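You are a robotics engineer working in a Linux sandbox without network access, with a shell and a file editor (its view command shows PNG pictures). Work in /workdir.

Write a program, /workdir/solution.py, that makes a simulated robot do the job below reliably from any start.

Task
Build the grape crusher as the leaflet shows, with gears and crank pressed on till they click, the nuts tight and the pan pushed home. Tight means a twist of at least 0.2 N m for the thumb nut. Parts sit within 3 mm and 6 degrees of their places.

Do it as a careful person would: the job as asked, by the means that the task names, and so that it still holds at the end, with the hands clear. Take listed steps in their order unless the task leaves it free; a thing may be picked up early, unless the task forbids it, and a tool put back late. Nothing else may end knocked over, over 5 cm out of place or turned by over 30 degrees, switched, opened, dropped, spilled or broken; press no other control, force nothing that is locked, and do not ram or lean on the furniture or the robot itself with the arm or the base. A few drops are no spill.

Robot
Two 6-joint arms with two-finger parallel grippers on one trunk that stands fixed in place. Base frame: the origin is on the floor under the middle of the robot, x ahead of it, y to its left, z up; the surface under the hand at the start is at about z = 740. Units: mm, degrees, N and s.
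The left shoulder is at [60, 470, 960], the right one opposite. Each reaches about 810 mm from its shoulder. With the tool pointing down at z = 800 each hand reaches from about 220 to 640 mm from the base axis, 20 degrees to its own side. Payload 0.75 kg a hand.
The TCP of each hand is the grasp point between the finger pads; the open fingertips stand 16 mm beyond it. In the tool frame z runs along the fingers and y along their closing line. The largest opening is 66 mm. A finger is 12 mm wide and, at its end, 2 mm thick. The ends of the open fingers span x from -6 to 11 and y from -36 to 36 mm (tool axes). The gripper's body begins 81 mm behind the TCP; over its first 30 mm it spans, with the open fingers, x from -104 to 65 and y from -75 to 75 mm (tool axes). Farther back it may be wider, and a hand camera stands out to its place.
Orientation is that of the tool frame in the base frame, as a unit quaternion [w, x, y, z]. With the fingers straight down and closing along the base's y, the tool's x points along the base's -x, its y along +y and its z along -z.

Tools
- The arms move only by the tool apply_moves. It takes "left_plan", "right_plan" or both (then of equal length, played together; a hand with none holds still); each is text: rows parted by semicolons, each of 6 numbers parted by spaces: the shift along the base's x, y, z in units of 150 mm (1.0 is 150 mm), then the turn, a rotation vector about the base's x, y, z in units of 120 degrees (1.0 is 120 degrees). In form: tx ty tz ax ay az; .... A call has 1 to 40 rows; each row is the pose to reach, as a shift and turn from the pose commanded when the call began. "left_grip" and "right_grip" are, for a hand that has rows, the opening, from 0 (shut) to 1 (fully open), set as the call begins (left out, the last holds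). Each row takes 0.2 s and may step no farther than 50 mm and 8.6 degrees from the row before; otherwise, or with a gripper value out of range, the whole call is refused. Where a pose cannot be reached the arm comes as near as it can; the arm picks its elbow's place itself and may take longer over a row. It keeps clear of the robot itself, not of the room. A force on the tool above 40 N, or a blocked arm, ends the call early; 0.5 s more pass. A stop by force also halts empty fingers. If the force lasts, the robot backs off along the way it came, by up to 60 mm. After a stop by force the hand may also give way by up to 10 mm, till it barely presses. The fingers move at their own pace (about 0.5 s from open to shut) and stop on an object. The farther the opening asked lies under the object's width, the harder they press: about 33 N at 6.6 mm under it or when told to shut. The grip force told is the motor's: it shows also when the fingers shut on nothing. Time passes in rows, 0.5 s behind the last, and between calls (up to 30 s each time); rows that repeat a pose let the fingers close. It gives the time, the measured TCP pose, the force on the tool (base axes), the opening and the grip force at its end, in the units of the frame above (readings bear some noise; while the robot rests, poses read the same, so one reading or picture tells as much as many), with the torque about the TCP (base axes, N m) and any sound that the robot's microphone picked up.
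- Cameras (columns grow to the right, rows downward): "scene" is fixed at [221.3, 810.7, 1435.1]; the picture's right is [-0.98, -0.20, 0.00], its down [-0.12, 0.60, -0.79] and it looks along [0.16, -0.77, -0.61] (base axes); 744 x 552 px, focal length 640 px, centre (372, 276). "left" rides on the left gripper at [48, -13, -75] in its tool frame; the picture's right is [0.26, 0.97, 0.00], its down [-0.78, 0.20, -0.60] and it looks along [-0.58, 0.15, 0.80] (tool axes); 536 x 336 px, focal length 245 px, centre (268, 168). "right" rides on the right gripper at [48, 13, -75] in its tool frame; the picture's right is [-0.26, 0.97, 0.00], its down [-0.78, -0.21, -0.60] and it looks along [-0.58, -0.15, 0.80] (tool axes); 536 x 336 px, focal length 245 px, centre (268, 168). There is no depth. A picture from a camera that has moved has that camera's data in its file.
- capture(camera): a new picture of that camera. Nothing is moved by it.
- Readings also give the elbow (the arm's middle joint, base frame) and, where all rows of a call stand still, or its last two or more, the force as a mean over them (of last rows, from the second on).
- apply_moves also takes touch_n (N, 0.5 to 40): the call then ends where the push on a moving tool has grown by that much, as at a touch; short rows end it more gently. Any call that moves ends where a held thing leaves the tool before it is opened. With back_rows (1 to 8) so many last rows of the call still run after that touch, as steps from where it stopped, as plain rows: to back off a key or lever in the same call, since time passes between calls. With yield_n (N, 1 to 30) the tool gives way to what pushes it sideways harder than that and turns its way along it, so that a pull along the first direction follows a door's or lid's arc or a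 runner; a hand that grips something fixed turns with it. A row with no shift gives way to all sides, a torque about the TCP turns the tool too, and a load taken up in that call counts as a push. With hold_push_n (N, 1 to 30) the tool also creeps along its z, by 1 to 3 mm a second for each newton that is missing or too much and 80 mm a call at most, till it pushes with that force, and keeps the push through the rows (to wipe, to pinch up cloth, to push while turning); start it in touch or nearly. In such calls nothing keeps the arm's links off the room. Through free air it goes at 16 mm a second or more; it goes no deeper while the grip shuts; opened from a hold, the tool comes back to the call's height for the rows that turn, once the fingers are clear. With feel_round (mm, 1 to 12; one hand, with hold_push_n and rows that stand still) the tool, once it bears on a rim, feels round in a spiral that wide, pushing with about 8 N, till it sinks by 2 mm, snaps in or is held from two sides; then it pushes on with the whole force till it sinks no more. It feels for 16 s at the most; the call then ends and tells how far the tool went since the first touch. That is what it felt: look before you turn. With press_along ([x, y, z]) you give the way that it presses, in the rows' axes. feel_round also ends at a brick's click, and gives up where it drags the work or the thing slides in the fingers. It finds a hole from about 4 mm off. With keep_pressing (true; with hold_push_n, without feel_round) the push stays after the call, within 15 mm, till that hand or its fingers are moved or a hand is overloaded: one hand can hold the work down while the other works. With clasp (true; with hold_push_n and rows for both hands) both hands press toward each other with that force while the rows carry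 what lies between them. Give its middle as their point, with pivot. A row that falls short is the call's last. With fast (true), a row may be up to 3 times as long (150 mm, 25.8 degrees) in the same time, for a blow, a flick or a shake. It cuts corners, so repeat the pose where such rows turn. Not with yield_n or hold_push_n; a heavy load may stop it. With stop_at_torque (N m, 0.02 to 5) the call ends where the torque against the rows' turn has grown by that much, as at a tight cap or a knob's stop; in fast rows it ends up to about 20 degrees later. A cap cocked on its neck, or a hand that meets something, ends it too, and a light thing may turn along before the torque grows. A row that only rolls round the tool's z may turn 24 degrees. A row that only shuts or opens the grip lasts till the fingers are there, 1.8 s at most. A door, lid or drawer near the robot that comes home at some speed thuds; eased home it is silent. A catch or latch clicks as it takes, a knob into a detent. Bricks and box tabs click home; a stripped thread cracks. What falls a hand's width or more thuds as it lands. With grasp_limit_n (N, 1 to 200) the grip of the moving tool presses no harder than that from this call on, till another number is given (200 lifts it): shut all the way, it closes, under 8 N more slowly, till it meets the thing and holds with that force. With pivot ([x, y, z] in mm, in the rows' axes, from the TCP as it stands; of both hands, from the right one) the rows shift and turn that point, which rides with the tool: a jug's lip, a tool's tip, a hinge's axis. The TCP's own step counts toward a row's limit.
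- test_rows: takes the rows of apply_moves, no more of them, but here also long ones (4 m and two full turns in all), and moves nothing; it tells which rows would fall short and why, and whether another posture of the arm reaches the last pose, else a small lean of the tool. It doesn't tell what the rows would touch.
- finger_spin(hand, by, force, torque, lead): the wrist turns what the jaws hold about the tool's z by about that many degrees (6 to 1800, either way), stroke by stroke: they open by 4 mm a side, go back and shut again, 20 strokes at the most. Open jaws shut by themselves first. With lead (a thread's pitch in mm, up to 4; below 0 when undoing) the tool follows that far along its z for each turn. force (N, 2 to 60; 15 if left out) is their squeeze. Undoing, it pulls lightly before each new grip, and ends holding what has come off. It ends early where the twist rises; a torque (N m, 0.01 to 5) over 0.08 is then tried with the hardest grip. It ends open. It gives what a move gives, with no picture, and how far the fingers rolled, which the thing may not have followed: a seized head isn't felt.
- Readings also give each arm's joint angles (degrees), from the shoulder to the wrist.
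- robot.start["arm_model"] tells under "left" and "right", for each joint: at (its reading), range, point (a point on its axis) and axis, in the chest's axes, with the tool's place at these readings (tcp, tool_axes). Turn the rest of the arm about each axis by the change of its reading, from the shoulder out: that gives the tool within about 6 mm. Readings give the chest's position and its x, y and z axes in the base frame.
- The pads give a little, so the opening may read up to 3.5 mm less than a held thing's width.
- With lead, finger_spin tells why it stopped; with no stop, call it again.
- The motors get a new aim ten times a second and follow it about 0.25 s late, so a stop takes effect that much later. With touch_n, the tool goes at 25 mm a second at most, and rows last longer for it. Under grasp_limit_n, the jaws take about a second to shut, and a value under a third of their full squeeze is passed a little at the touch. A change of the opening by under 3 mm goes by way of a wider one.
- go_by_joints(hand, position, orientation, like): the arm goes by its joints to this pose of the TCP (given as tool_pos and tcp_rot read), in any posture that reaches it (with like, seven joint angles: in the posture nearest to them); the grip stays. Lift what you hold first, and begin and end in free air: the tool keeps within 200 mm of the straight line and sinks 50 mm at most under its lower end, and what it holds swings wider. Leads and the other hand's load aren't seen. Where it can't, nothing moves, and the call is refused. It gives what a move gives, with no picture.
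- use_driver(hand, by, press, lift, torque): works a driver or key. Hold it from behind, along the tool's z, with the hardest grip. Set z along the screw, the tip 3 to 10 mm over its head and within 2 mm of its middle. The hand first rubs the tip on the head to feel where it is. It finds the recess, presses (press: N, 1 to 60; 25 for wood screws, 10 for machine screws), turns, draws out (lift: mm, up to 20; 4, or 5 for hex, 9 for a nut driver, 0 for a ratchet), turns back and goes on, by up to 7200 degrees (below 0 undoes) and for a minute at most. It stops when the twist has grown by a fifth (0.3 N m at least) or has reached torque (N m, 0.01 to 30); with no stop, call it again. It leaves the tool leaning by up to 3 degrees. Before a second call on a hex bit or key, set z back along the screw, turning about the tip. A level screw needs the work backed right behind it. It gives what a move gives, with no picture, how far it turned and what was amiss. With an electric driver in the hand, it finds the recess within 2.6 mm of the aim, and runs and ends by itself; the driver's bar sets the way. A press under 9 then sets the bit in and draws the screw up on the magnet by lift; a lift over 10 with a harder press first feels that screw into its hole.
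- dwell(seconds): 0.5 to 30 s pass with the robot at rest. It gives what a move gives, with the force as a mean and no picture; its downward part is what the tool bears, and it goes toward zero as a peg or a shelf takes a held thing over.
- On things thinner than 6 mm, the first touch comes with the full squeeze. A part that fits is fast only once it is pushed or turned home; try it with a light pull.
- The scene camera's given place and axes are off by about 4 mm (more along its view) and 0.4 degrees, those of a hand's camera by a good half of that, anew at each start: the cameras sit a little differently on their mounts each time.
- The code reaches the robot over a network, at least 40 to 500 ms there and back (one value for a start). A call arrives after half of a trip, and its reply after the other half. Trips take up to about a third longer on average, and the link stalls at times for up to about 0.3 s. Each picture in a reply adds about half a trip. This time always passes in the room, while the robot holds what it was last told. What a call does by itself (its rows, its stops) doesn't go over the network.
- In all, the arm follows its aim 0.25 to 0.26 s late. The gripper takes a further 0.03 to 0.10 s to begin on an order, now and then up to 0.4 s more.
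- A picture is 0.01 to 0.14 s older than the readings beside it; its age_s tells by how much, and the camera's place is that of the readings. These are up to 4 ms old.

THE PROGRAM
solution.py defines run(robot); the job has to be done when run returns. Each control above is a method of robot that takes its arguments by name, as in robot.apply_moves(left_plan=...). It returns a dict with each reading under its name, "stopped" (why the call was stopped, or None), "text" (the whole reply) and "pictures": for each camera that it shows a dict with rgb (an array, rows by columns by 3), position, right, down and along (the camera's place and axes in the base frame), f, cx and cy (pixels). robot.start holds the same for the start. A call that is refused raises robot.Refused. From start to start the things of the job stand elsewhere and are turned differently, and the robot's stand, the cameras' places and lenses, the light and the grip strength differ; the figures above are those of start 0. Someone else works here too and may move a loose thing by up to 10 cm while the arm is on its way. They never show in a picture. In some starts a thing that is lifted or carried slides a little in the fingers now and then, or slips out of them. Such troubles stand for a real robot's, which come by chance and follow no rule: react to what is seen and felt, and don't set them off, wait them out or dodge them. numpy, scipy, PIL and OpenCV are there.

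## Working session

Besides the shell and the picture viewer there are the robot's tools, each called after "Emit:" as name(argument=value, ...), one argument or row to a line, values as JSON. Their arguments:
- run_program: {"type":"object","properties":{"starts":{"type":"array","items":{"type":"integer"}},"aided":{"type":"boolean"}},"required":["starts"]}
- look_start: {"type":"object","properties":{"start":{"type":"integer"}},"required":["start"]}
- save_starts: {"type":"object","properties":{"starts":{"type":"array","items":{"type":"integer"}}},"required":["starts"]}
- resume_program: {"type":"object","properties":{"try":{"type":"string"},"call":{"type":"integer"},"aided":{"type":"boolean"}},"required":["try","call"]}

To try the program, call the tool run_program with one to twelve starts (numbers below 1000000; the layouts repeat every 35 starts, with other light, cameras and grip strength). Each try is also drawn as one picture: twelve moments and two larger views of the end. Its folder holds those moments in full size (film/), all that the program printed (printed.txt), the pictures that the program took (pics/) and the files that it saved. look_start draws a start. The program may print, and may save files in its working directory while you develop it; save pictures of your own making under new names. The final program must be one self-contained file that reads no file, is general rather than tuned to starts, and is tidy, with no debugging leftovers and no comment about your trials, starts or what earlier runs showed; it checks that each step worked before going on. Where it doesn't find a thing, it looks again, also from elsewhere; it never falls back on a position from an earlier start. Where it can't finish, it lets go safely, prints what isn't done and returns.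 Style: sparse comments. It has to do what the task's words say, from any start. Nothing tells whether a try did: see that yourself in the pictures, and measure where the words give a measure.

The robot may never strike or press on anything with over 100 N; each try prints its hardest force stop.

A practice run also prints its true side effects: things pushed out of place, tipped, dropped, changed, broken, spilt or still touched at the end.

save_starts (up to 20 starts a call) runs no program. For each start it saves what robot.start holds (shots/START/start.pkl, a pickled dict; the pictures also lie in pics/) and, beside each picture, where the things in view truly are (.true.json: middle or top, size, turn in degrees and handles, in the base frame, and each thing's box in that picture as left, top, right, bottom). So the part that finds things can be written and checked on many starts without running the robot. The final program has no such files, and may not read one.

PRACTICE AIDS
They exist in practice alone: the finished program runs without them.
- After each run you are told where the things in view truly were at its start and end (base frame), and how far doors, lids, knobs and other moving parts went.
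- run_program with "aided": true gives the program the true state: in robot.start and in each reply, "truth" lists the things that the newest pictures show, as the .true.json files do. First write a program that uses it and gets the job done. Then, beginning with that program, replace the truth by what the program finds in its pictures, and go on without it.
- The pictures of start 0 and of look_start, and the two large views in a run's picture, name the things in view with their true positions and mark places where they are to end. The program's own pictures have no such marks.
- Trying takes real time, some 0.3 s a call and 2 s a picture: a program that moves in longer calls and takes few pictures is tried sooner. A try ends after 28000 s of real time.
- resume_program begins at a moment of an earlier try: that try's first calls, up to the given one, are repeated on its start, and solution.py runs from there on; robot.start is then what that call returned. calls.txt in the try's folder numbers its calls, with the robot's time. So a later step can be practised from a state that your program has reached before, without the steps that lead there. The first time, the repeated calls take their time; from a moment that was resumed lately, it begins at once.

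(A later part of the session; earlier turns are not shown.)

```bash
cd /workdir; cat src/a_geom.py src/b_models.py src/c_kin.py
```

```text
"""Builds the grape crusher with two arms, guided by edge models of its parts in the hand cameras."""
import itertools
import math

import cv2
import numpy as np
from scipy.spatial import ConvexHull
from scipy.spatial.transform import Rotation

TABLE, BOARD = 740.0, 751.0
X, Y, Z = np.eye(3)


class Trouble(Exception):
    """A step did not work."""


# ---------------------------------------------------------------- geometry (mm, degrees)

def unit(v):
    v = np.asarray(v, float)
    return v / np.maximum(np.linalg.norm(v, axis=-1, keepdims=True), 1e-12)


def norm(v):
    return float(np.linalg.norm(v))


def angle(a, b):
    return math.degrees(math.acos(np.clip(unit(a) @ unit(b), -1, 1)))


def rot(axis, deg):
    x, y, z = axis
    c, s = math.cos(math.radians(deg)), math.sin(math.radians(deg))
    d = 1 - c
    return np.array([[c + x * x * d, x * y * d - z * s, x * z * d + y * s],
                     [x * y * d + z * s, c + y * y * d, y * z * d - x * s],
                     [x * z * d - y * s, y * z * d + x * s, c + z * z * d]])


def rmat(v):
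    return rot(unit(v), norm(v))


def rvec(R):
    return np.degrees(Rotation.from_matrix(R).as_rotvec())


def onto(a, b):
    """The least rotation that takes direction a to b."""
    axis = np.cross(a, b)
    if norm(axis) < 1e-9:
        axis = np.cross(a, X if abs(a[0]) < 0.9 else Y)
    return rot(unit(axis), angle(a, b))


def pose(R=None, p=(0, 0, 0)):
    T = np.eye(4)
    if R is not None:
        T[:3, :3] = R
    T[:3, 3] = p
    return T


def at(*p):
    return pose(None, p)


def inv(T):
    return pose(T[:3, :3].T, -T[:3, :3].T @ T[:3, 3])


def put(T, P):
    return np.asarray(P, float) @ T[:3, :3].T + T[:3, 3]


def shifted(T, d):
    return pose(T[:3, :3], T[:3, 3] + d)


def moved(T, d):
    """T turned by d[:3] about its own origin and shifted by d[3:], in base axes."""
    return pose(rmat(d[:3]) @ T[:3, :3], T[:3, 3] + d[3:])


def gap(T, T0):
    return np.r_[rvec(T[:3, :3] @ T0[:3, :3].T), T[:3, 3] - T0[:3, 3]]


def about(point, R):
    return pose(R, point - R @ point)


def spread(turn, shift, R=np.eye(3)):
    """A pose covariance from standard deviations about and along the axes of R."""
    B = np.kron(np.eye(2), R)
    return B @ np.diag(np.r_[np.ones(3) * turn, np.ones(3) * shift] ** 2) @ B.T


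def box(x0, x1, y0, y1, z0, z1):
    return np.array([[x, y, z] for x in (x0, x1) for y in (y0, y1) for z in (z0, z1)], float)


def prism(outline, axis, a0, a1):
    return np.array([np.insert(np.array(q, float), axis, a) for q in outline for a in (a0, a1)])


def ring(axis, c, r, n=24):
    a = np.arange(n) * 2 * np.pi / n
    P = np.zeros((n, 3))
    P[:, (axis + 1) % 3], P[:, (axis + 2) % 3] = r * np.cos(a), r * np.sin(a)
    return P + c


def cyl(axis, c, r, a0, a1, n=24):
    e = np.eye(3)[axis]
    return np.vstack([ring(axis, c + a0 * e, r, n), ring(axis, c + a1 * e, r, n)])


class Shape:
    """A union of convex solids with sample points along its edges; marks are outlines drawn on a face."""

    def __init__(self, solids, step, marks=()):
        self.solids = solids
        self.V = np.vstack(list(solids) + [m for m, _ in marks])
        planes, edges, base = [], [], 0
        for k, S in enumerate(solids):
            hull = ConvexHull(S)
            eq = hull.equations
            planes.append(eq[np.unique(np.round(eq, 4) + 0.0, axis=0, return_index=True)[1]])
            for i, tri in enumerate(hull.simplices):
                for j, o in enumerate(hull.neighbors[i]):
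                    if o > i and eq[i, :3] @ eq[o, :3] < 0.9995:
                        a, b = np.delete(tri, j) + base
                        edges.append((a, b, eq[i, :3], eq[o, :3], k))
            base += len(S)
        for M, n in marks:
            edges += [(base + i, base + (i + 1) % len(M), n, n, -1) for i in range(len(M))]
            base += len(M)
        self.first = np.cumsum([0] + [len(p) for p in planes[:-1]])
        self.planes = np.vstack(planes)
        rows = []
        for a, b, n1, n2, k in edges:
            length = norm(self.V[a] - self.V[b])
            m = max(1, round(length / step))
            rows += [(a, b, (i + 0.5) / m, k, length / m, *n1, *n2) for i in range(m)]
        rows = np.array(rows)
        a, b, t = rows[:, 0].astype(int), rows[:, 1].astype(int), rows[:, 2:3]
        P, n1, n2 = self.V[a] * (1 - t) + self.V[b] * t, rows[:, 5:8], rows[:, 8:11]
        cos = (n1 * n2).sum(1, keepdims=True)
        out = [self.depth(P + 0.1 * d) > 0 for d in (unit(n1 * cos - n2) + 0.3 * n1, unit(n2 * cos - n1) + 0.3 * n2, n1 + n2)]
        mark, convex, hollow = rows[:, 3] < 0, out[0] & out[1] & out[2], (out[0] ^ out[1]) & ~out[2]
        self.a, self.b, self.t = a, b, t
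        self.P, self.T, self.n1, self.n2, self.length = P, unit(self.V[b] - self.V[a]), n1, n2, rows[:, 4]
        self.round, self.hollow = (cos[:, 0] > 0.85) & ~mark, hollow & ~mark
        self.keep(mark | convex | hollow)
        self.dots = np.vstack([self.V, self.P])
        self.low, self.high = self.V.min(0), self.V.max(0)
        self.mid = (self.low + self.high) / 2
        self.radius = np.linalg.norm(self.V - self.mid, axis=1).max()

    def keep(self, which):
        for name in ('a', 'b', 't', 'P', 'T', 'n1', 'n2', 'length', 'round', 'hollow'):
            setattr(self, name, getattr(self, name)[which])

    def depth(self, P):
        """Roughly the distance of each point from the shape, below zero inside."""
        return np.maximum.reduceat(P @ self.planes[:, :3].T + self.planes[:, 3], self.first, axis=1).min(1)

    def hides(self, eye, P, grow=-0.05):
        d0 = self.planes[:, :3] @ eye + self.planes[:, 3] - grow
        rate = (P - eye) @ self.planes[:, :3].T
        rate[np.abs(rate) < 1e-9] = -1e-9
        t = -d0 / rate
        enter = np.maximum.reduceat(np.where(rate < 0, t, 0.0), self.first, axis=1)
        leave = np.minimum.reduceat(np.where(rate > 0, t, 1.0), self.first, axis=1)
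        return (enter < leave).any(1)

    def seen(self, eye):
        """Indices of the edge samples in sight from eye, and which of them lie on an outline."""
        f1, f2 = (((eye - self.P) * n).sum(1) > 0 for n in (self.n1, self.n2))
        i = np.flatnonzero(np.where(self.round, f1 ^ f2, f1 | f2))
        i = i[~self.hides(eye, self.P[i])]
        return i, (f1 ^ f2)[i] & ~self.hollow[i]


def apart(a, A, b, B, enough):
    """Roughly the gap between two placed shapes, if it is less than enough."""
    C = inv(B) @ A
    middle = put(C, a.mid)
    if norm(middle - np.clip(middle, b.low, b.high)) > a.radius + enough:
        return enough
    for shape, P in ((b, put(C, a.dots)), (a, put(inv(C), b.dots))):
        P = P[((P > shape.low - enough) & (P < shape.high + enough)).all(1)]
        if len(P):
            enough = min(enough, shape.depth(P).min())
    return enough


def apart_all(shape, T, others, enough):
    for other, U in others:
        enough = apart(shape, T, other, U, enough)
    return enough


# ---------------------------------------------------------------- shapes (x away from the robot, y to its left, as built in)

def frame_shape():
    S = [box(-92, 66, -100, 100, 0, 9), box(44, 56, -92, 92, 9, 87), box(-56, -44, -92, 92, 57, 87)]
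    for s in (-1, 1):
        for t in (-1, 1):
            S.append(prism([(t * 92, 87), (t * 31.5, 87), (t * 31.5, 112.5), (t * 32.7, 115), (t * 92, 115)], 0, s * 44, s * 56))
            S.append(cyl(2, np.array([s * 50, t * 80, 0]), 2.8, 115, 142, 16))
        S.append(prism([(-10.5, 87), (10.5, 87), (10.5, 112.5), (9.3, 115), (-9.3, 115), (-10.5, 112.5)], 0, s * 44, s * 56))
        S.append(prism([(-56, s * 92), (-56, s * 47.5), (-53, s * 45.5), (-44, s * 45.5), (-44, s * 92)], 2, 9, 57))
        S += [box(-44, 44, s * 92, s * 84, 9, 115), box(-44, 44, s * 45.5, s * 51, 9, 57)]
    return Shape(S, 4)


def finger_shape():
    blade = [(x, y, 16) for x in (8.36, -1.54) for y in (-0.12, 1.17)]
    blade += [(21.75, 5.87, -54), (-26.95, 7, -54), (18.98, 23.89, -36.52), (-19.61, 23.89, -36.52), (21.75, 24.83, -54), (-26.95, 24.83, -54)]
    return Shape([np.array(blade), cyl(1, np.array([18.8, 0, -49.7]), 8.3, 6.2, 26, 18), box(-18, 19.2, 7.3, 25.7, -81, -54)], 2)


def roller_board_shape():
    S = [box(-119.7, 179.5, -227.3, 31.7, 0, 10.5)]
    for x, y in itertools.product((-50, 50), (0, -70)):
        S.append(box(x - 4, x + 4, y - 14, y + 14, 10.5, 30))
        S += [prism([(y + t * 14, 30), (y + t * 5.6, 30), (y + t * 5.6, 36), (y + t * 7.8, 40.7), (y + t * 14, 40.7)], 0, x - 4, x + 4) for t in (-1, 1)]
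    for y in (-136.1, -200.1):
        S += [box(50.3, 61.7, y - 10.8, y + 10.8, 10.5, 69.5), cyl(0, np.array([0, y, 56.3]), 3.3, 30.5, 50.3, 12)]
    return Shape(S, 4)


def hopper_board_shape():
    return Shape([box(-76, 223.3, -41.7, 217.5, 0, 10.5), box(23.6, 35.3, -10.8, 10.8, 10.5, 95), cyl(0, Z * 82, 3.3, 2, 23.6, 12)], 4)


def leaflet_shape():
    shape = Shape([prism([(0, 4), (150, 264), (190, 4)], 1, -211, 211)], 8)
    shape.keep(shape.P[:, 0] < shape.P[:, 2] * 0.577)
    return shape


def pan_shape():
    S = [box(-48, 48, -42.4, 42.4, -21.6, -19.6), box(-73.6, -49.8, -8, 8, -7, 7)]
    for s in (-1, 1):
        S += [box(s * 47.8, s * 49.8, -40.4, 40.4, -21.6, 21.6), box(-45.8, 45.8, s * 42.4, s * 44.4, -21.6, 21.6)]
        S += [prism(np.array([(49.8, 40.4), (48.6, 43.2), (45.8, 44.4), (45.8, 42.4), (47.8, 40.4)]) * [s, t], 2, -21.6, 21.6) for t in (-1, 1)]
    return Shape(S, 3)


def hopper_shape():
    S, rims = [], ((38.6, 33.1, 1.7), (44.8, 42, 47.8))
    for s in (-1, 1):
        S += [box(s * 38.6, s * 57, -90.2, 90.2, 0, 1.7), box(-38.6, 38.6, s * 33.1, s * 90.2, 0, 1.7)]
        S.append(np.array([(s * (x + d), t * (y + d), z) for x, y, z in rims for d in (0, 1.7) for t in (-1, 1)]))
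        S.append(np.array([(t * (x + d), s * (y + d), z) for x, y, z in rims for d in (0, 1.7) for t in (-1, 1)]))
    return Shape(S, 3, [(ring(2, np.array([x, y, 1.7]), 3.7, 12), Z) for x, y in STUDS])


def block_shape():
    S = [box(-9, 9, -10, 10, -8.3, -0.9)]
    for s in (-1, 1):
        S.append(prism([(s * 10, -0.9), (s * 5.4, -0.9), (s * 5.4, 4.8), (s * 10, 8.3)], 0, -9, 9))
        S += [box(t * 9, t * 6.4, s * 10, s * 13.9, -8.3, 8.3) for t in (-1, 1)]
    return Shape(S, 1.5)


def roller_shape(tip, radius):
    o = np.zeros(3)
    return Shape([cyl(0, o, 19.6, -39.6, 39.6, 32), cyl(0, o, 5, -60.3, 60, 16), cyl(0, o, radius, -tip, -60.3, 16)], 3)


def bar_shape():
    holes = [(ring(2, np.array([0, y, z]), 3.6, 12), n) for y in (-80, 80) for z, n in ((9, Z), (0.5, -Z))]
    shape = Shape([box(-7, 7, -90, 90, 0.5, 9)] + [box(-5.4, 5.4, s * 11.4, s * 30.7, -9, 0.5) for s in (-1, 1)], 3, holes)
    shape.length[np.abs(shape.P[:, 1]) > 75] *= 2.5
    return shape


def gear_shape(bore):
    tooth = prism([(16.8, 2.9), (21, 1.7), (23.4, 0.8), (23.4, -0.8), (21, -1.7), (16.8, -2.9)], 0, -5.35, 5.35)
    S = [cyl(0, np.zeros(3), 17.8, -5.35, 5.35)] + [tooth @ rot(X, 30 * k).T for k in range(12)]
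    return Shape(S, 2.5, [(ring(0, s * 5.35 * X, bore, 16), s * X) for s in (-1, 1)])


def crank_shape():
    knob = np.vstack([cyl(0, Z * -46.3, 8.7, -30.2, -8.8, 16), cyl(0, Z * -46.3, 7, -35.2, -2.8, 16)])
    S = [cyl(0, np.zeros(3), 10.6, -9.2, 9.2), box(-2.8, 4.8, -6.6, 6.6, -51.2, 0), knob]
    return Shape(S, 2, [(ring(0, s * 9.2 * X, 6, 16), s * X) for s in (-1, 1)])


def nut_shape():
    o = np.zeros(3)
    return Shape([cyl(2, o, 12.9, -3, 8), cyl(2, o, 6.5, -8, -3, 16)], 2, [(ring(2, s * 8 * Z, 3, 12), s * Z) for s in (-1, 1)])


STUDS = list(itertools.product((50, -50), (80, -80)))
FRAME, FINGER, LEAFLET = frame_shape(), finger_shape(), leaflet_shape()
FIXTURES = {'frame': FRAME, 'roller board': roller_board_shape(), 'hopper board': hopper_board_shape()}
SHAPES = {'pan': pan_shape(), 'hopper': hopper_shape(), 'block': block_shape(), 'bar': bar_shape(), 'nut': nut_shape(),
          'short roller': roller_shape(70.3, 4.1), 'long roller': roller_shape(90.5, 4.8),
          'yellow gear': gear_shape(5), 'red gear': gear_shape(5.9), 'crank': crank_shape()}


# ---------------------------------------------------------------- the arms' geometry

SIDE = {'left': -1, 'right': 1}
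RANGE = np.array([[-100, -90, 24, -145, 10, -168], [110, 67, 168, 145, 119, 168.0]])
DOWN = np.diag([-1.0, 1.0, -1.0])
STIFFNESS = np.array([1.15, 3.5, 2.8, 1.1, 1.2, 0.38])  # N m a degree
TIP = np.array([2.5, 0, 16.0])
UPPER, FORE, HAND = np.array([59.6, 0, 299.9]), 300.0, 199.7


def shoulder(h):
    return np.array([60, -470 * SIDE[h], 960.0])


def chain(h, q):
    """The tool's pose, and each joint's axis and a point on it."""
    s = SIDE[h]
    A = rot(Z, s * q[0]) @ rot(Y, q[1])
    B = A @ rot(Y, q[2])
    C = B @ rot(Z, s * q[3])
    R = C @ rot(Y, q[4]) @ rot(Z, s * q[5])
    base = shoulder(h)
    elbow = base + A @ UPPER
    wrist = elbow + B[:, 2] * FORE
    axes = np.array([s * Z, A[:, 1], A[:, 1], s * B[:, 2], C[:, 1], s * R[:, 2]])
    return pose(R, wrist + R[:, 2] * HAND), axes, np.array([base, base, elbow, wrist, wrist, wrist])


def fk(h, q):
    return chain(h, q)[0]


def jacobian(h, q):
    T, axes, points = chain(h, q)
    return np.hstack([axes, np.cross(axes, T[:3, 3] - points) * math.pi / 180]).T


def ik(h, T):
    """The joint angles for the poses T with the elbow up and the wrist unflipped; NaN where they are out of reach."""
    s, R = SIDE[h], T[..., :3, :3]
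    x, y, z = np.moveaxis(T[..., :3, 3] - R[..., 2] * HAND - shoulder(h), -1, 0)
    upper, kink = norm(UPPER), math.atan2(UPPER[0], UPPER[2])
    d = np.sqrt(x * x + y * y + z * z)
    d = np.where((d > 130) & (d < upper + FORE - 0.3), d, np.nan)
    q0 = np.arctan2(y, x)
    q1 = np.arctan2(np.hypot(x, y), z) - np.arccos((upper ** 2 + d * d - FORE ** 2) / (2 * upper * d)) - kink
    q2 = math.pi + kink - np.arccos((upper ** 2 + FORE ** 2 - d * d) / (2 * upper * FORE))
    c0, s0, c, n = (f(a)[..., None] for a in (q0, q1 + q2) for f in (np.cos, np.sin))
    out, side = c0 * R[..., 0, :] + s0 * R[..., 1, :], c0 * R[..., 1, :] - s0 * R[..., 0, :]
    up, along = c * out - n * R[..., 2, :], n * out + c * R[..., 2, :]
    q3, q4, q5 = np.arctan2(side[..., 2], up[..., 2]), np.arccos(np.clip(along[..., 2], -1, 1)), np.arctan2(along[..., 1], -along[..., 0])
    return np.degrees(np.stack([s * q0, q1, q2, s * q3, q4, s * q5], -1))


def strain(q):
    """How awkward a posture is: 0 well inside the joints' working range, infinite outside it."""
    room = np.minimum(q - RANGE[0], RANGE[1] - q)
    cost = (np.maximum(1 - room / [20, 15, 25, 60, 20, 25], 0) ** 2).sum(-1)
    return np.where((room > 0).all(-1), cost, np.inf)


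def leverage(h, q):
    """Each joint's share of the arm's weight, about 1 with the arm stretched out level."""
    T, axes, points = chain(h, q)
    masses = [(1, (points[1] + points[2]) / 2, 0.8), (2, (points[2] + points[3]) / 2, 0.9), (4, T[:3, 3] - T[:3, 2] * 120, 0.9)]
    torque = np.zeros(6)
    for last, p, m in masses:
        torque[:last + 1] += m * (np.cross(p - points, -Z) * axes).sum(1)[:last + 1]
    return torque / [1, 1200, 500, 72, 72, 1]
```

```bash
cd /workdir; cat src/d_view.py src/e_calib.py
```

```text
# ---------------------------------------------------------------- pictures

class View:
    """A picture with its camera's pose (camera to base)."""

    def __init__(self, pic):
        self.rgb = np.asarray(pic['rgb'])
        self.f, self.c = pic['f'], np.array([pic['cx'] - 0.5, pic['cy'] - 0.5])
        U, _, Vt = np.linalg.svd(np.array([pic['right'], pic['down'], pic['along']], float).T)
        self.T = pose(U @ Vt, pic['position'])
        self.h, self.w = self.rgb.shape[:2]
        self.free = np.ones((self.h, self.w), bool)
        self.beside = self.free
        self.fingers = []
        self.img = cv2.GaussianBlur(self.rgb.astype(np.float32), (0, 0), 0.6)
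        self.maps = {}

    @property
    def eye(self):
        return self.T[:3, 3]

    def pixel(self, Q):
        return Q[..., :2] / np.maximum(Q[..., 2:], 1.0) * self.f + self.c

    def project(self, P):
        return self.pixel(put(inv(self.T), P))

    def rays(self, uv):
        uv = (np.asarray(uv, float) - self.c) / self.f
        return np.concatenate([uv, np.ones_like(uv[..., :1])], -1) @ self.T[:3, :3].T

    def on_plane(self, uv, z):
        d = self.rays(uv)
        return self.eye + d * ((z - self.eye[2]) / d[..., 2:])

    def clear(self, uv, mask=None):
        u, v = np.rint(uv[..., 0]).astype(int), np.rint(uv[..., 1]).astype(int)
        inside = (u >= 3) & (u < self.w - 3) & (v >= 3) & (v < self.h - 3)
        return inside & (self.free if mask is None else mask)[np.clip(v, 0, self.h - 1), np.clip(u, 0, self.w - 1)]

    def sample(self, uv, img=None):
        uv = uv.astype(np.float32)
        return cv2.remap(self.img if img is None else img, uv[..., 0], uv[..., 1], cv2.INTER_LINEAR, borderMode=cv2.BORDER_REPLICATE)

    def cover(self, things, grow=0):
        """The pixels that these (shape, pose) pairs cover."""
        mask = np.zeros((self.h, self.w), np.uint8)
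        for shape, T in things:
            C = inv(self.T) @ T
            for S in shape.solids:
                Q = put(C, S)
                ahead = Q[:, 2] > 5
                if not ahead.any():
                    continue
                A, B = Q[ahead, None], Q[None, ~ahead]
                cut = A + (B - A) * (A[..., 2:] - 5) / (A[..., 2:] - B[..., 2:])
                uv = np.clip(self.pixel(np.vstack([Q[ahead], cut.reshape(-1, 3)])), -3e4, 3e4)
                cv2.fillConvexPoly(mask, cv2.convexHull(np.rint(uv * 8).astype(np.int32)), 1, shift=3)
        return (cv2.dilate(mask, disc(grow)) if grow else mask) > 0

    def set_fingers(self, tool, width):
        self.fingers = [(FINGER, tool @ L) for L in jaws(width)]
        mask = self.cover(self.fingers).astype(np.uint8)
        self.free = cv2.dilate(mask, disc(3)) == 0
        self.beside = self.free | (cv2.erode(mask, disc(3)) > 0)

    def place(self, T):
        change = T @ inv(self.T)
        self.T, self.fingers = T, [(s, change @ F) for s, F in self.fingers]

    def edge_power(self):
        """How surely each pixel lies on an edge, and twice the direction across it."""
        gx, gy = (cv2.Sobel(self.img, cv2.CV_32F, k, 1 - k, scale=0.2) for k in (1, 0))
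        xx, yy, xy = (gx * gx).sum(2), (gy * gy).sum(2), (gx * gy).sum(2)
        size = np.sqrt((xx + yy) / (self.img.mean(2) / 200 + 0.15))
        return size ** 2 / (size ** 2 + 16.0 ** 2) * (size > 0.75 * cv2.dilate(size, disc(1))) * self.beside, np.arctan2(2 * xy, xx - yy)

    def edge_maps(self, blur):
        """For eight directions, how much more edge there is near each pixel than is usual around it."""
        if blur not in self.maps:
            power, way = self.edge_power()
            maps = []
            for k in range(8):
                e = (power * np.maximum(np.cos(way - k * np.pi / 4), 0) ** 3).astype(np.float32)
                e = cv2.GaussianBlur(cv2.dilate(e, disc(blur)), (0, 0), 0.4 + 0.4 * blur)
                maps.append(e - 0.6 * cv2.GaussianBlur(e, (0, 0), 3 + 3 * blur))
            self.maps[blur] = np.array(maps)
        return self.maps[blur]


def disc(r):
    return cv2.getStructuringElement(cv2.MORPH_ELLIPSE, (2 * r + 1, 2 * r + 1))


def jaws(width):
    return [at(0, width / 2, 0), pose(np.diag([1, -1, 1.0]), [0, -width / 2, 0])]


def find_edges(view, uv, normal, reach, mask=None):
    """Along each normal, the offsets in pixels and the strengths of the three strongest steps in colour."""
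    s = np.arange(-reach - 1.5, reach + 1.6, 0.5)
    line = uv[:, None] + normal[:, None] * s[:, None]
    side = normal[:, None, ::-1] * [1, -1]
    strip = sum(view.sample(line + side * k) for k in (-1.2, 0, 1.2)) / 3
    step = np.linalg.norm(strip[:, 3:] - strip[:, :-3], axis=2)
    step /= np.sqrt((strip[:, 3:] + strip[:, :-3]).mean(2) / 200 + 0.15)
    a, b, c = step[:, :-2], step[:, 1:-1], step[:, 2:]
    where = (s[2:-3] + 0.25) + 0.25 * (a - c) / np.minimum(a - 2 * b + c, -1e-6)
    peak = (b > a) & (b >= c) & view.clear(line[:, 2:-3], mask)
    power = np.where(peak, b * b / (b * b + 14.0 ** 2) * (0.7 + 0.3 * np.minimum(b / 60, 1)), 0)
    best = np.argsort(-power, axis=1)[:, :3]
    return np.clip(np.take_along_axis(where, best, 1), -99, 99), np.take_along_axis(power, best, 1)


def nearest_edge(error, power, sigma):
    """Each sample's likely edge offset, and how far to trust it."""
    like = power ** 2 * np.exp(-0.5 * (error / sigma) ** 2)
    total = like.sum(1)
    return (like * error).sum(1) / (total + 1e-12), total / (total + 0.08)


class Sight:
    """The edge samples of a shape that a view shows."""

    def __init__(self, view, shape, T, others=(), near=False):
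        self.view, self.shape = view, shape
        self.mask = view.beside if near else view.free
        i, outline = shape.seen(put(inv(T), view.eye))
        Q = put(inv(view.T) @ T, shape.P[i])
        ok = (Q[:, 2] > 8) & view.clear(view.pixel(Q), self.mask)
        self.whole = max(shape.length[i].sum(), 1e-6)
        for other, U in list(others) + (view.fingers if near else []):
            to, centre = put(T, shape.mid) - view.eye, put(U, other.mid) - view.eye
            miss = centre - to * np.clip(centre @ to / (to @ to), 0, 1)
            if ok.any() and norm(miss) < shape.radius + other.radius:
                ok[ok] = ~other.hides(put(inv(U), view.eye), put(inv(U) @ T, shape.P[i[ok]]), 0.5 if other is FINGER else -0.6)
        self.i, self.outline = i[ok], outline[ok]
        self.share = shape.length[self.i].sum() / self.whole

    def lines(self, T):
        """Each sample's place in the camera's frame, its pixel, its normal and its length in pixels."""
        C = inv(self.view.T) @ T
        Q = put(C, self.shape.P[self.i])
        uv = self.view.pixel(Q)
        along = (self.view.pixel(Q + 0.1 * self.shape.T[self.i] @ C[:3, :3].T) - uv) * 10
        return Q, uv, unit(along)[:, ::-1] * [1, -1], np.linalg.norm(along, axis=1) * self.shape.length[self.i]

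    def terms(self, T, sigma):
        """Normal equations for a change of pose, the share of the edges that are found, and their length in pixels."""
        if len(self.i) < 4:
            return np.zeros((6, 6)), np.zeros(6), 0.0, 0.0
        view = self.view
        Q, uv, n, size = self.lines(T)
        error, trust = nearest_edge(*find_edges(view, uv, n, max(3, round(2.5 * sigma)), self.mask), sigma)
        a = (np.c_[n, -(n * Q[:, :2]).sum(1) / Q[:, 2]] * view.f / Q[:, 2:]) @ view.T[:3, :3].T
        J = np.hstack([np.cross(self.shape.P[self.i] @ T[:3, :3].T, a) * math.pi / 180, a])
        size = np.minimum(size, 14) * np.where(self.outline, 1, 0.6)
        w = trust * size / (8 * sigma ** 2)
        return J.T @ (J * w[:, None]), J.T @ (w * error), trust @ size / size.sum(), size.sum()

    def scores(self, T, shifts, blur):
        """How well these edges lie on the picture's after each shift in pixels."""
        if len(self.i) < 8:
            return np.zeros(len(shifts))
        _, uv, n, size = self.lines(T)
        size = np.minimum(size, 14) * np.where(self.outline, 1, 0.6)
        pick = np.searchsorted(np.cumsum(size), (np.arange(100) + 0.5) / 100 * size.sum())
        k = np.rint(np.arctan2(n[pick, 1], n[pick, 0]) * 8 / np.pi).astype(int) % 8
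        u, v = (np.clip(np.rint(uv[pick, j, None] + shifts[:, j]).astype(int), 0, end - 1) for j, end in enumerate((self.view.w, self.view.h)))
        return self.view.edge_maps(blur)[k[:, None], v, u].mean(0)


def lattice(*axes):
    return np.stack(np.meshgrid(*axes, indexing='ij'), -1).reshape(-1, len(axes)).astype(float)


def rank(shape, views, guesses, shifts, blur, others=(), near=False):
    """The guesses, each moved by the shift that suits all views best, the likeliest first."""
    middle = put(guesses[0], shape.mid)
    cloud = middle + lattice(*[np.linspace(-1, 1, 5) * shape.radius] * 2, [0, shape.radius / 3])
    before = [[(o, U) for o, U in others if o.hides(put(inv(U), v.eye), put(inv(U), cloud), -0.6).any()] for v in views]
    pixels = [v.project(middle + shifts) - v.project(middle) for v in views]
    found = []
    for T in guesses:
        sights = [Sight(v, shape, T, o, near) for v, o in zip(views, before)]
        score = sum(s.scores(T, uv, blur) * s.share for s, uv in zip(sights, pixels)) / (sum(s.share for s in sights) + 0.1)
        found.append((score.max(), shifted(T, shifts[score.argmax()])))
    return [T for _, T in sorted(found, key=lambda f: -f[0])]


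class Fit:
    """A shape's pose fitted to the edges in some views, from a guess with covariance doubt."""

    def __init__(self, shape, views, T, doubt, sigmas=(3, 2, 1.4, 1, 0.8, 0.8), others=(), near=False, prior=None, slack=spread(0.12, 0.3)):
        prior = T if prior is None else prior
        loose, own = np.linalg.inv(doubt), slack
        offsets = np.zeros((len(views), 6))
        for n, sigma in enumerate(sigmas):
            if n % 3 == 0:
                sights = [Sight(v, shape, T, others, near) for v in views]
            terms = [s.terms(moved(T, d), sigma) for s, d in zip(sights, offsets)]
            soft = [np.linalg.inv(np.eye(6) + t[0] @ own) for t in terms]
            pulls = [t[1] + t[0] @ d for t, d in zip(terms, offsets)]
            self.info = sum(S @ t[0] for S, t in zip(soft, terms))
            pull = sum(S @ g for S, g in zip(soft, pulls))
            step = np.linalg.solve(self.info + loose, pull + loose @ gap(prior, T))
            offsets = np.array([own @ S @ (g - t[0] @ step) for S, g, t in zip(soft, pulls, terms)])
            self.pull = pull - self.info @ step
            T = moved(T, step)
        self.T, self.doubt = T, np.linalg.inv(self.info + loose)
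        self.size = sum(t[3] for t in terms)
        self.support = sum(t[2] * t[3] for t in terms) / max(self.size, 1e-6)
        self.share = max(s.share for s in sights)
        self.sights = sights
        d = gap(T, prior)
        self.strain = d @ loose @ d


# ---------------------------------------------------------------- where the hands and cameras truly are

def nominal_mount(h):
    s = SIDE[h]
    along = unit([-0.577, -0.1527 * s, 0.8024])
    right = unit(np.cross(along, Z))
    return pose(np.array([right, np.cross(along, right), along]).T, [47.75, 12.7 * s, -75.3])


class Calibration:
    """Joint offsets, sag, bases and camera mounts, and the fixtures' places, fitted to all that was seen."""

    ARM = np.r_[1.5, 1.5, 1.5, 3, 3, 3, 0.7, 0.7, 0.7, 0.7, 0.1, 0.1, 0.1, 2.5, 2.5, 2.5, 0.2, 0.2, 0.2, 1.5, 1.5, 2.5]
    AT = {'left': 0, 'right': 22, 'frame': 44, 'roller board': 47, 'hopper board': 50}

    def __init__(self):
        self.cov = np.diag(np.r_[self.ARM, self.ARM, 30, 30, 4, np.tile([2.5, 2.5, 0.8], 2)] ** 2)
        self.x = np.zeros(len(self.cov))
        self.base = {h: nominal_mount(h) for h in SIDE}
        self.seen, self.prior = [], (self.x, self.cov)

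    def loosen(self, name, shift, turn):
        """Allows for a fixture having been moved since it was last seen."""
        k = self.AT[name] + np.arange(3)
        self.cov = self.cov.copy()
        self.cov[k, k] += np.square([shift, shift, turn])
        self.seen, self.prior = [], (self.x, self.cov)

    def offsets(self, h, q, x):
        a = x[self.AT[h]:]
        return a[:6] + np.r_[0, a[6:10], 0] * leverage(h, q)

    def stand(self, h, x):
        d = x[self.AT[h] + 10:self.AT[h] + 16]
        return shifted(about(shoulder(h), rmat(d[:3])), d[3:])

    def tool(self, h, q, x=None):
        x = self.x if x is None else x
        return self.stand(h, x) @ fk(h, q + self.offsets(h, q, x))

    def roughly(self, h, T):
        return ik(h, inv(self.stand(h, self.x)) @ T) - self.x[self.AT[h]:self.AT[h] + 6]

    def joints(self, h, T):
        """The readings at which the tool truly is at T."""
        q = ik(h, inv(self.stand(h, self.x)) @ T)
        if not np.isfinite(q).all():
            raise Trouble('a pose is out of reach')
        return q - self.offsets(h, q - self.offsets(h, q, self.x), self.x)

    def mount(self, h, x=None):
        d = (self.x if x is None else x)[self.AT[h] + 16:self.AT[h] + 22]
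        return self.base[h] @ pose(rmat(d[:3]), d[3:])

    def camera(self, h, q, x=None):
        return self.tool(h, q, x) @ self.mount(h, x)

    def fixture(self, name, x=None):
        d = (self.x if x is None else x)[self.AT[name]:]
        return moved(self.base[name], np.array([0, 0, d[2], d[0], d[1], 0]))

    def relative(self, camera, q, name, x):
        if name == 'fingers':
            return inv(self.mount(camera, x))
        return inv(self.camera(camera, q, x)) @ self.fixture(name, x)

    def slopes(self, camera, q, name, eye):
        """How the pose at which a camera at eye would find a thing changes with each unknown."""
        T = eye @ self.relative(camera, q, name, self.x)
        J = np.zeros((6, len(self.x)))
        k = self.AT[camera]
        columns = list(range(k, k + 22))
        for j in columns[16:] if name == 'fingers' else columns + [self.AT[name] + i for i in range(3)]:
            x = self.x.copy()
            x[j] += 0.01
            J[:, j] = gap(eye @ self.relative(camera, q, name, x), T) / 0.01
        return T, J

    def expect(self, view, name):
        T, J = self.slopes(view.hand, view.q, name, view.T)
        return T, J @ self.cov @ J.T + spread(0.12, 0.3)

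    def add(self, view, name, fit):
        """Takes in a fit of a fixture or the fingers. Each is linearised where it is added, and again by solve."""
        self.seen.append([view.hand, view.q, name, view.T, fit.T, fit.info, fit.pull, None])
        self.solve(1 if len(self.seen) > 12 else len(self.seen))

    def solve(self, latest):
        for _ in range(2):
            H = np.linalg.inv(self.prior[1])
            g = H @ self.prior[0]
            for n, item in enumerate(self.seen):
                camera, q, name, eye, found, info, pull, _ = item
                if n >= len(self.seen) - latest:
                    T, J = self.slopes(camera, q, name, eye)
                    item[-1] = J.T @ info @ J, J.T @ (pull + info @ (gap(found, T) + J @ self.x))
                H, g = H + item[-1][0], g + item[-1][1]
            self.cov = np.linalg.inv(H)
            self.x = self.cov @ g


def locate(view, shape, T, doubt, others=(), slack=spread(0.12, 0.3)):
    """Fits a shape whose place in the picture may be off by many pixels."""
    to = put(T, shape.mid) - view.eye
    lever = np.hstack([np.cross(np.eye(3), put(T, shape.mid) - T[:3, 3]).T * math.pi / 180, np.eye(3)])
    across = view.T[:3, :2].T @ lever
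    wide = math.sqrt(np.linalg.eigvalsh(across @ doubt @ across.T)[-1]) * view.f / norm(to)
    roll = math.sqrt(unit(to) @ doubt[:3, :3] @ unit(to))
    if wide < 1.6 and roll < 0.8:
        return Fit(shape, [view], T, doubt, others=others, slack=slack)
    n = int(min(wide + 2, 25))
    sight, guesses, shifts = Sight(view, shape, T, others), [], lattice(*[np.arange(-n, n + 1) * 3] * 2)
    for a in np.arange(-round(roll), round(roll) + 1) * 2.5:
        U = about(view.eye, rot(unit(to), a)) @ T
        score = sight.scores(U, shifts, 3)
        ray = view.rays(view.project(put(T, shape.mid)) + shifts[score.argmax()])
        guesses.append((score.max(), about(view.eye, onto(to, ray)) @ U))
    guesses.sort(key=lambda g: -g[0])
    fits = [Fit(shape, [view], U, doubt, (6, 5, 4, 3, 2.4, 2, 1.4, 1, 0.8), others, prior=T, slack=slack) for _, U in guesses[:3]]
    return max(fits, key=lambda f: f.support - 0.004 * f.strain)


def fit_fingers(view, cal, width):
    """Finds the camera's mount from the outlines of the open fingers."""
    T, doubt = cal.expect(view, 'fingers')
    pair = Shape([put(L, FINGER.solids[0]) for L in jaws(width)], 2)
    x, y, z = pair.P.T
    ridge = np.abs(y) - width / 2 > 0.3 * (16 - z)
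    pair.keep((z > -30) & (x > 0) & ridge | (z > -50) & (x < 0) & ~ridge | (z > 15))
    fit = Fit(pair, [view], T, doubt, (10, 8, 6, 5, 4, 3, 2, 1.4, 1, 0.8, 0.8, 0.8), slack=spread(0.15, [0.2, 0.2, 0.9], view.T[:3, :3]))
    if fit.support > 0.45:
        cal.add(view, 'fingers', fit)
    return fit
```

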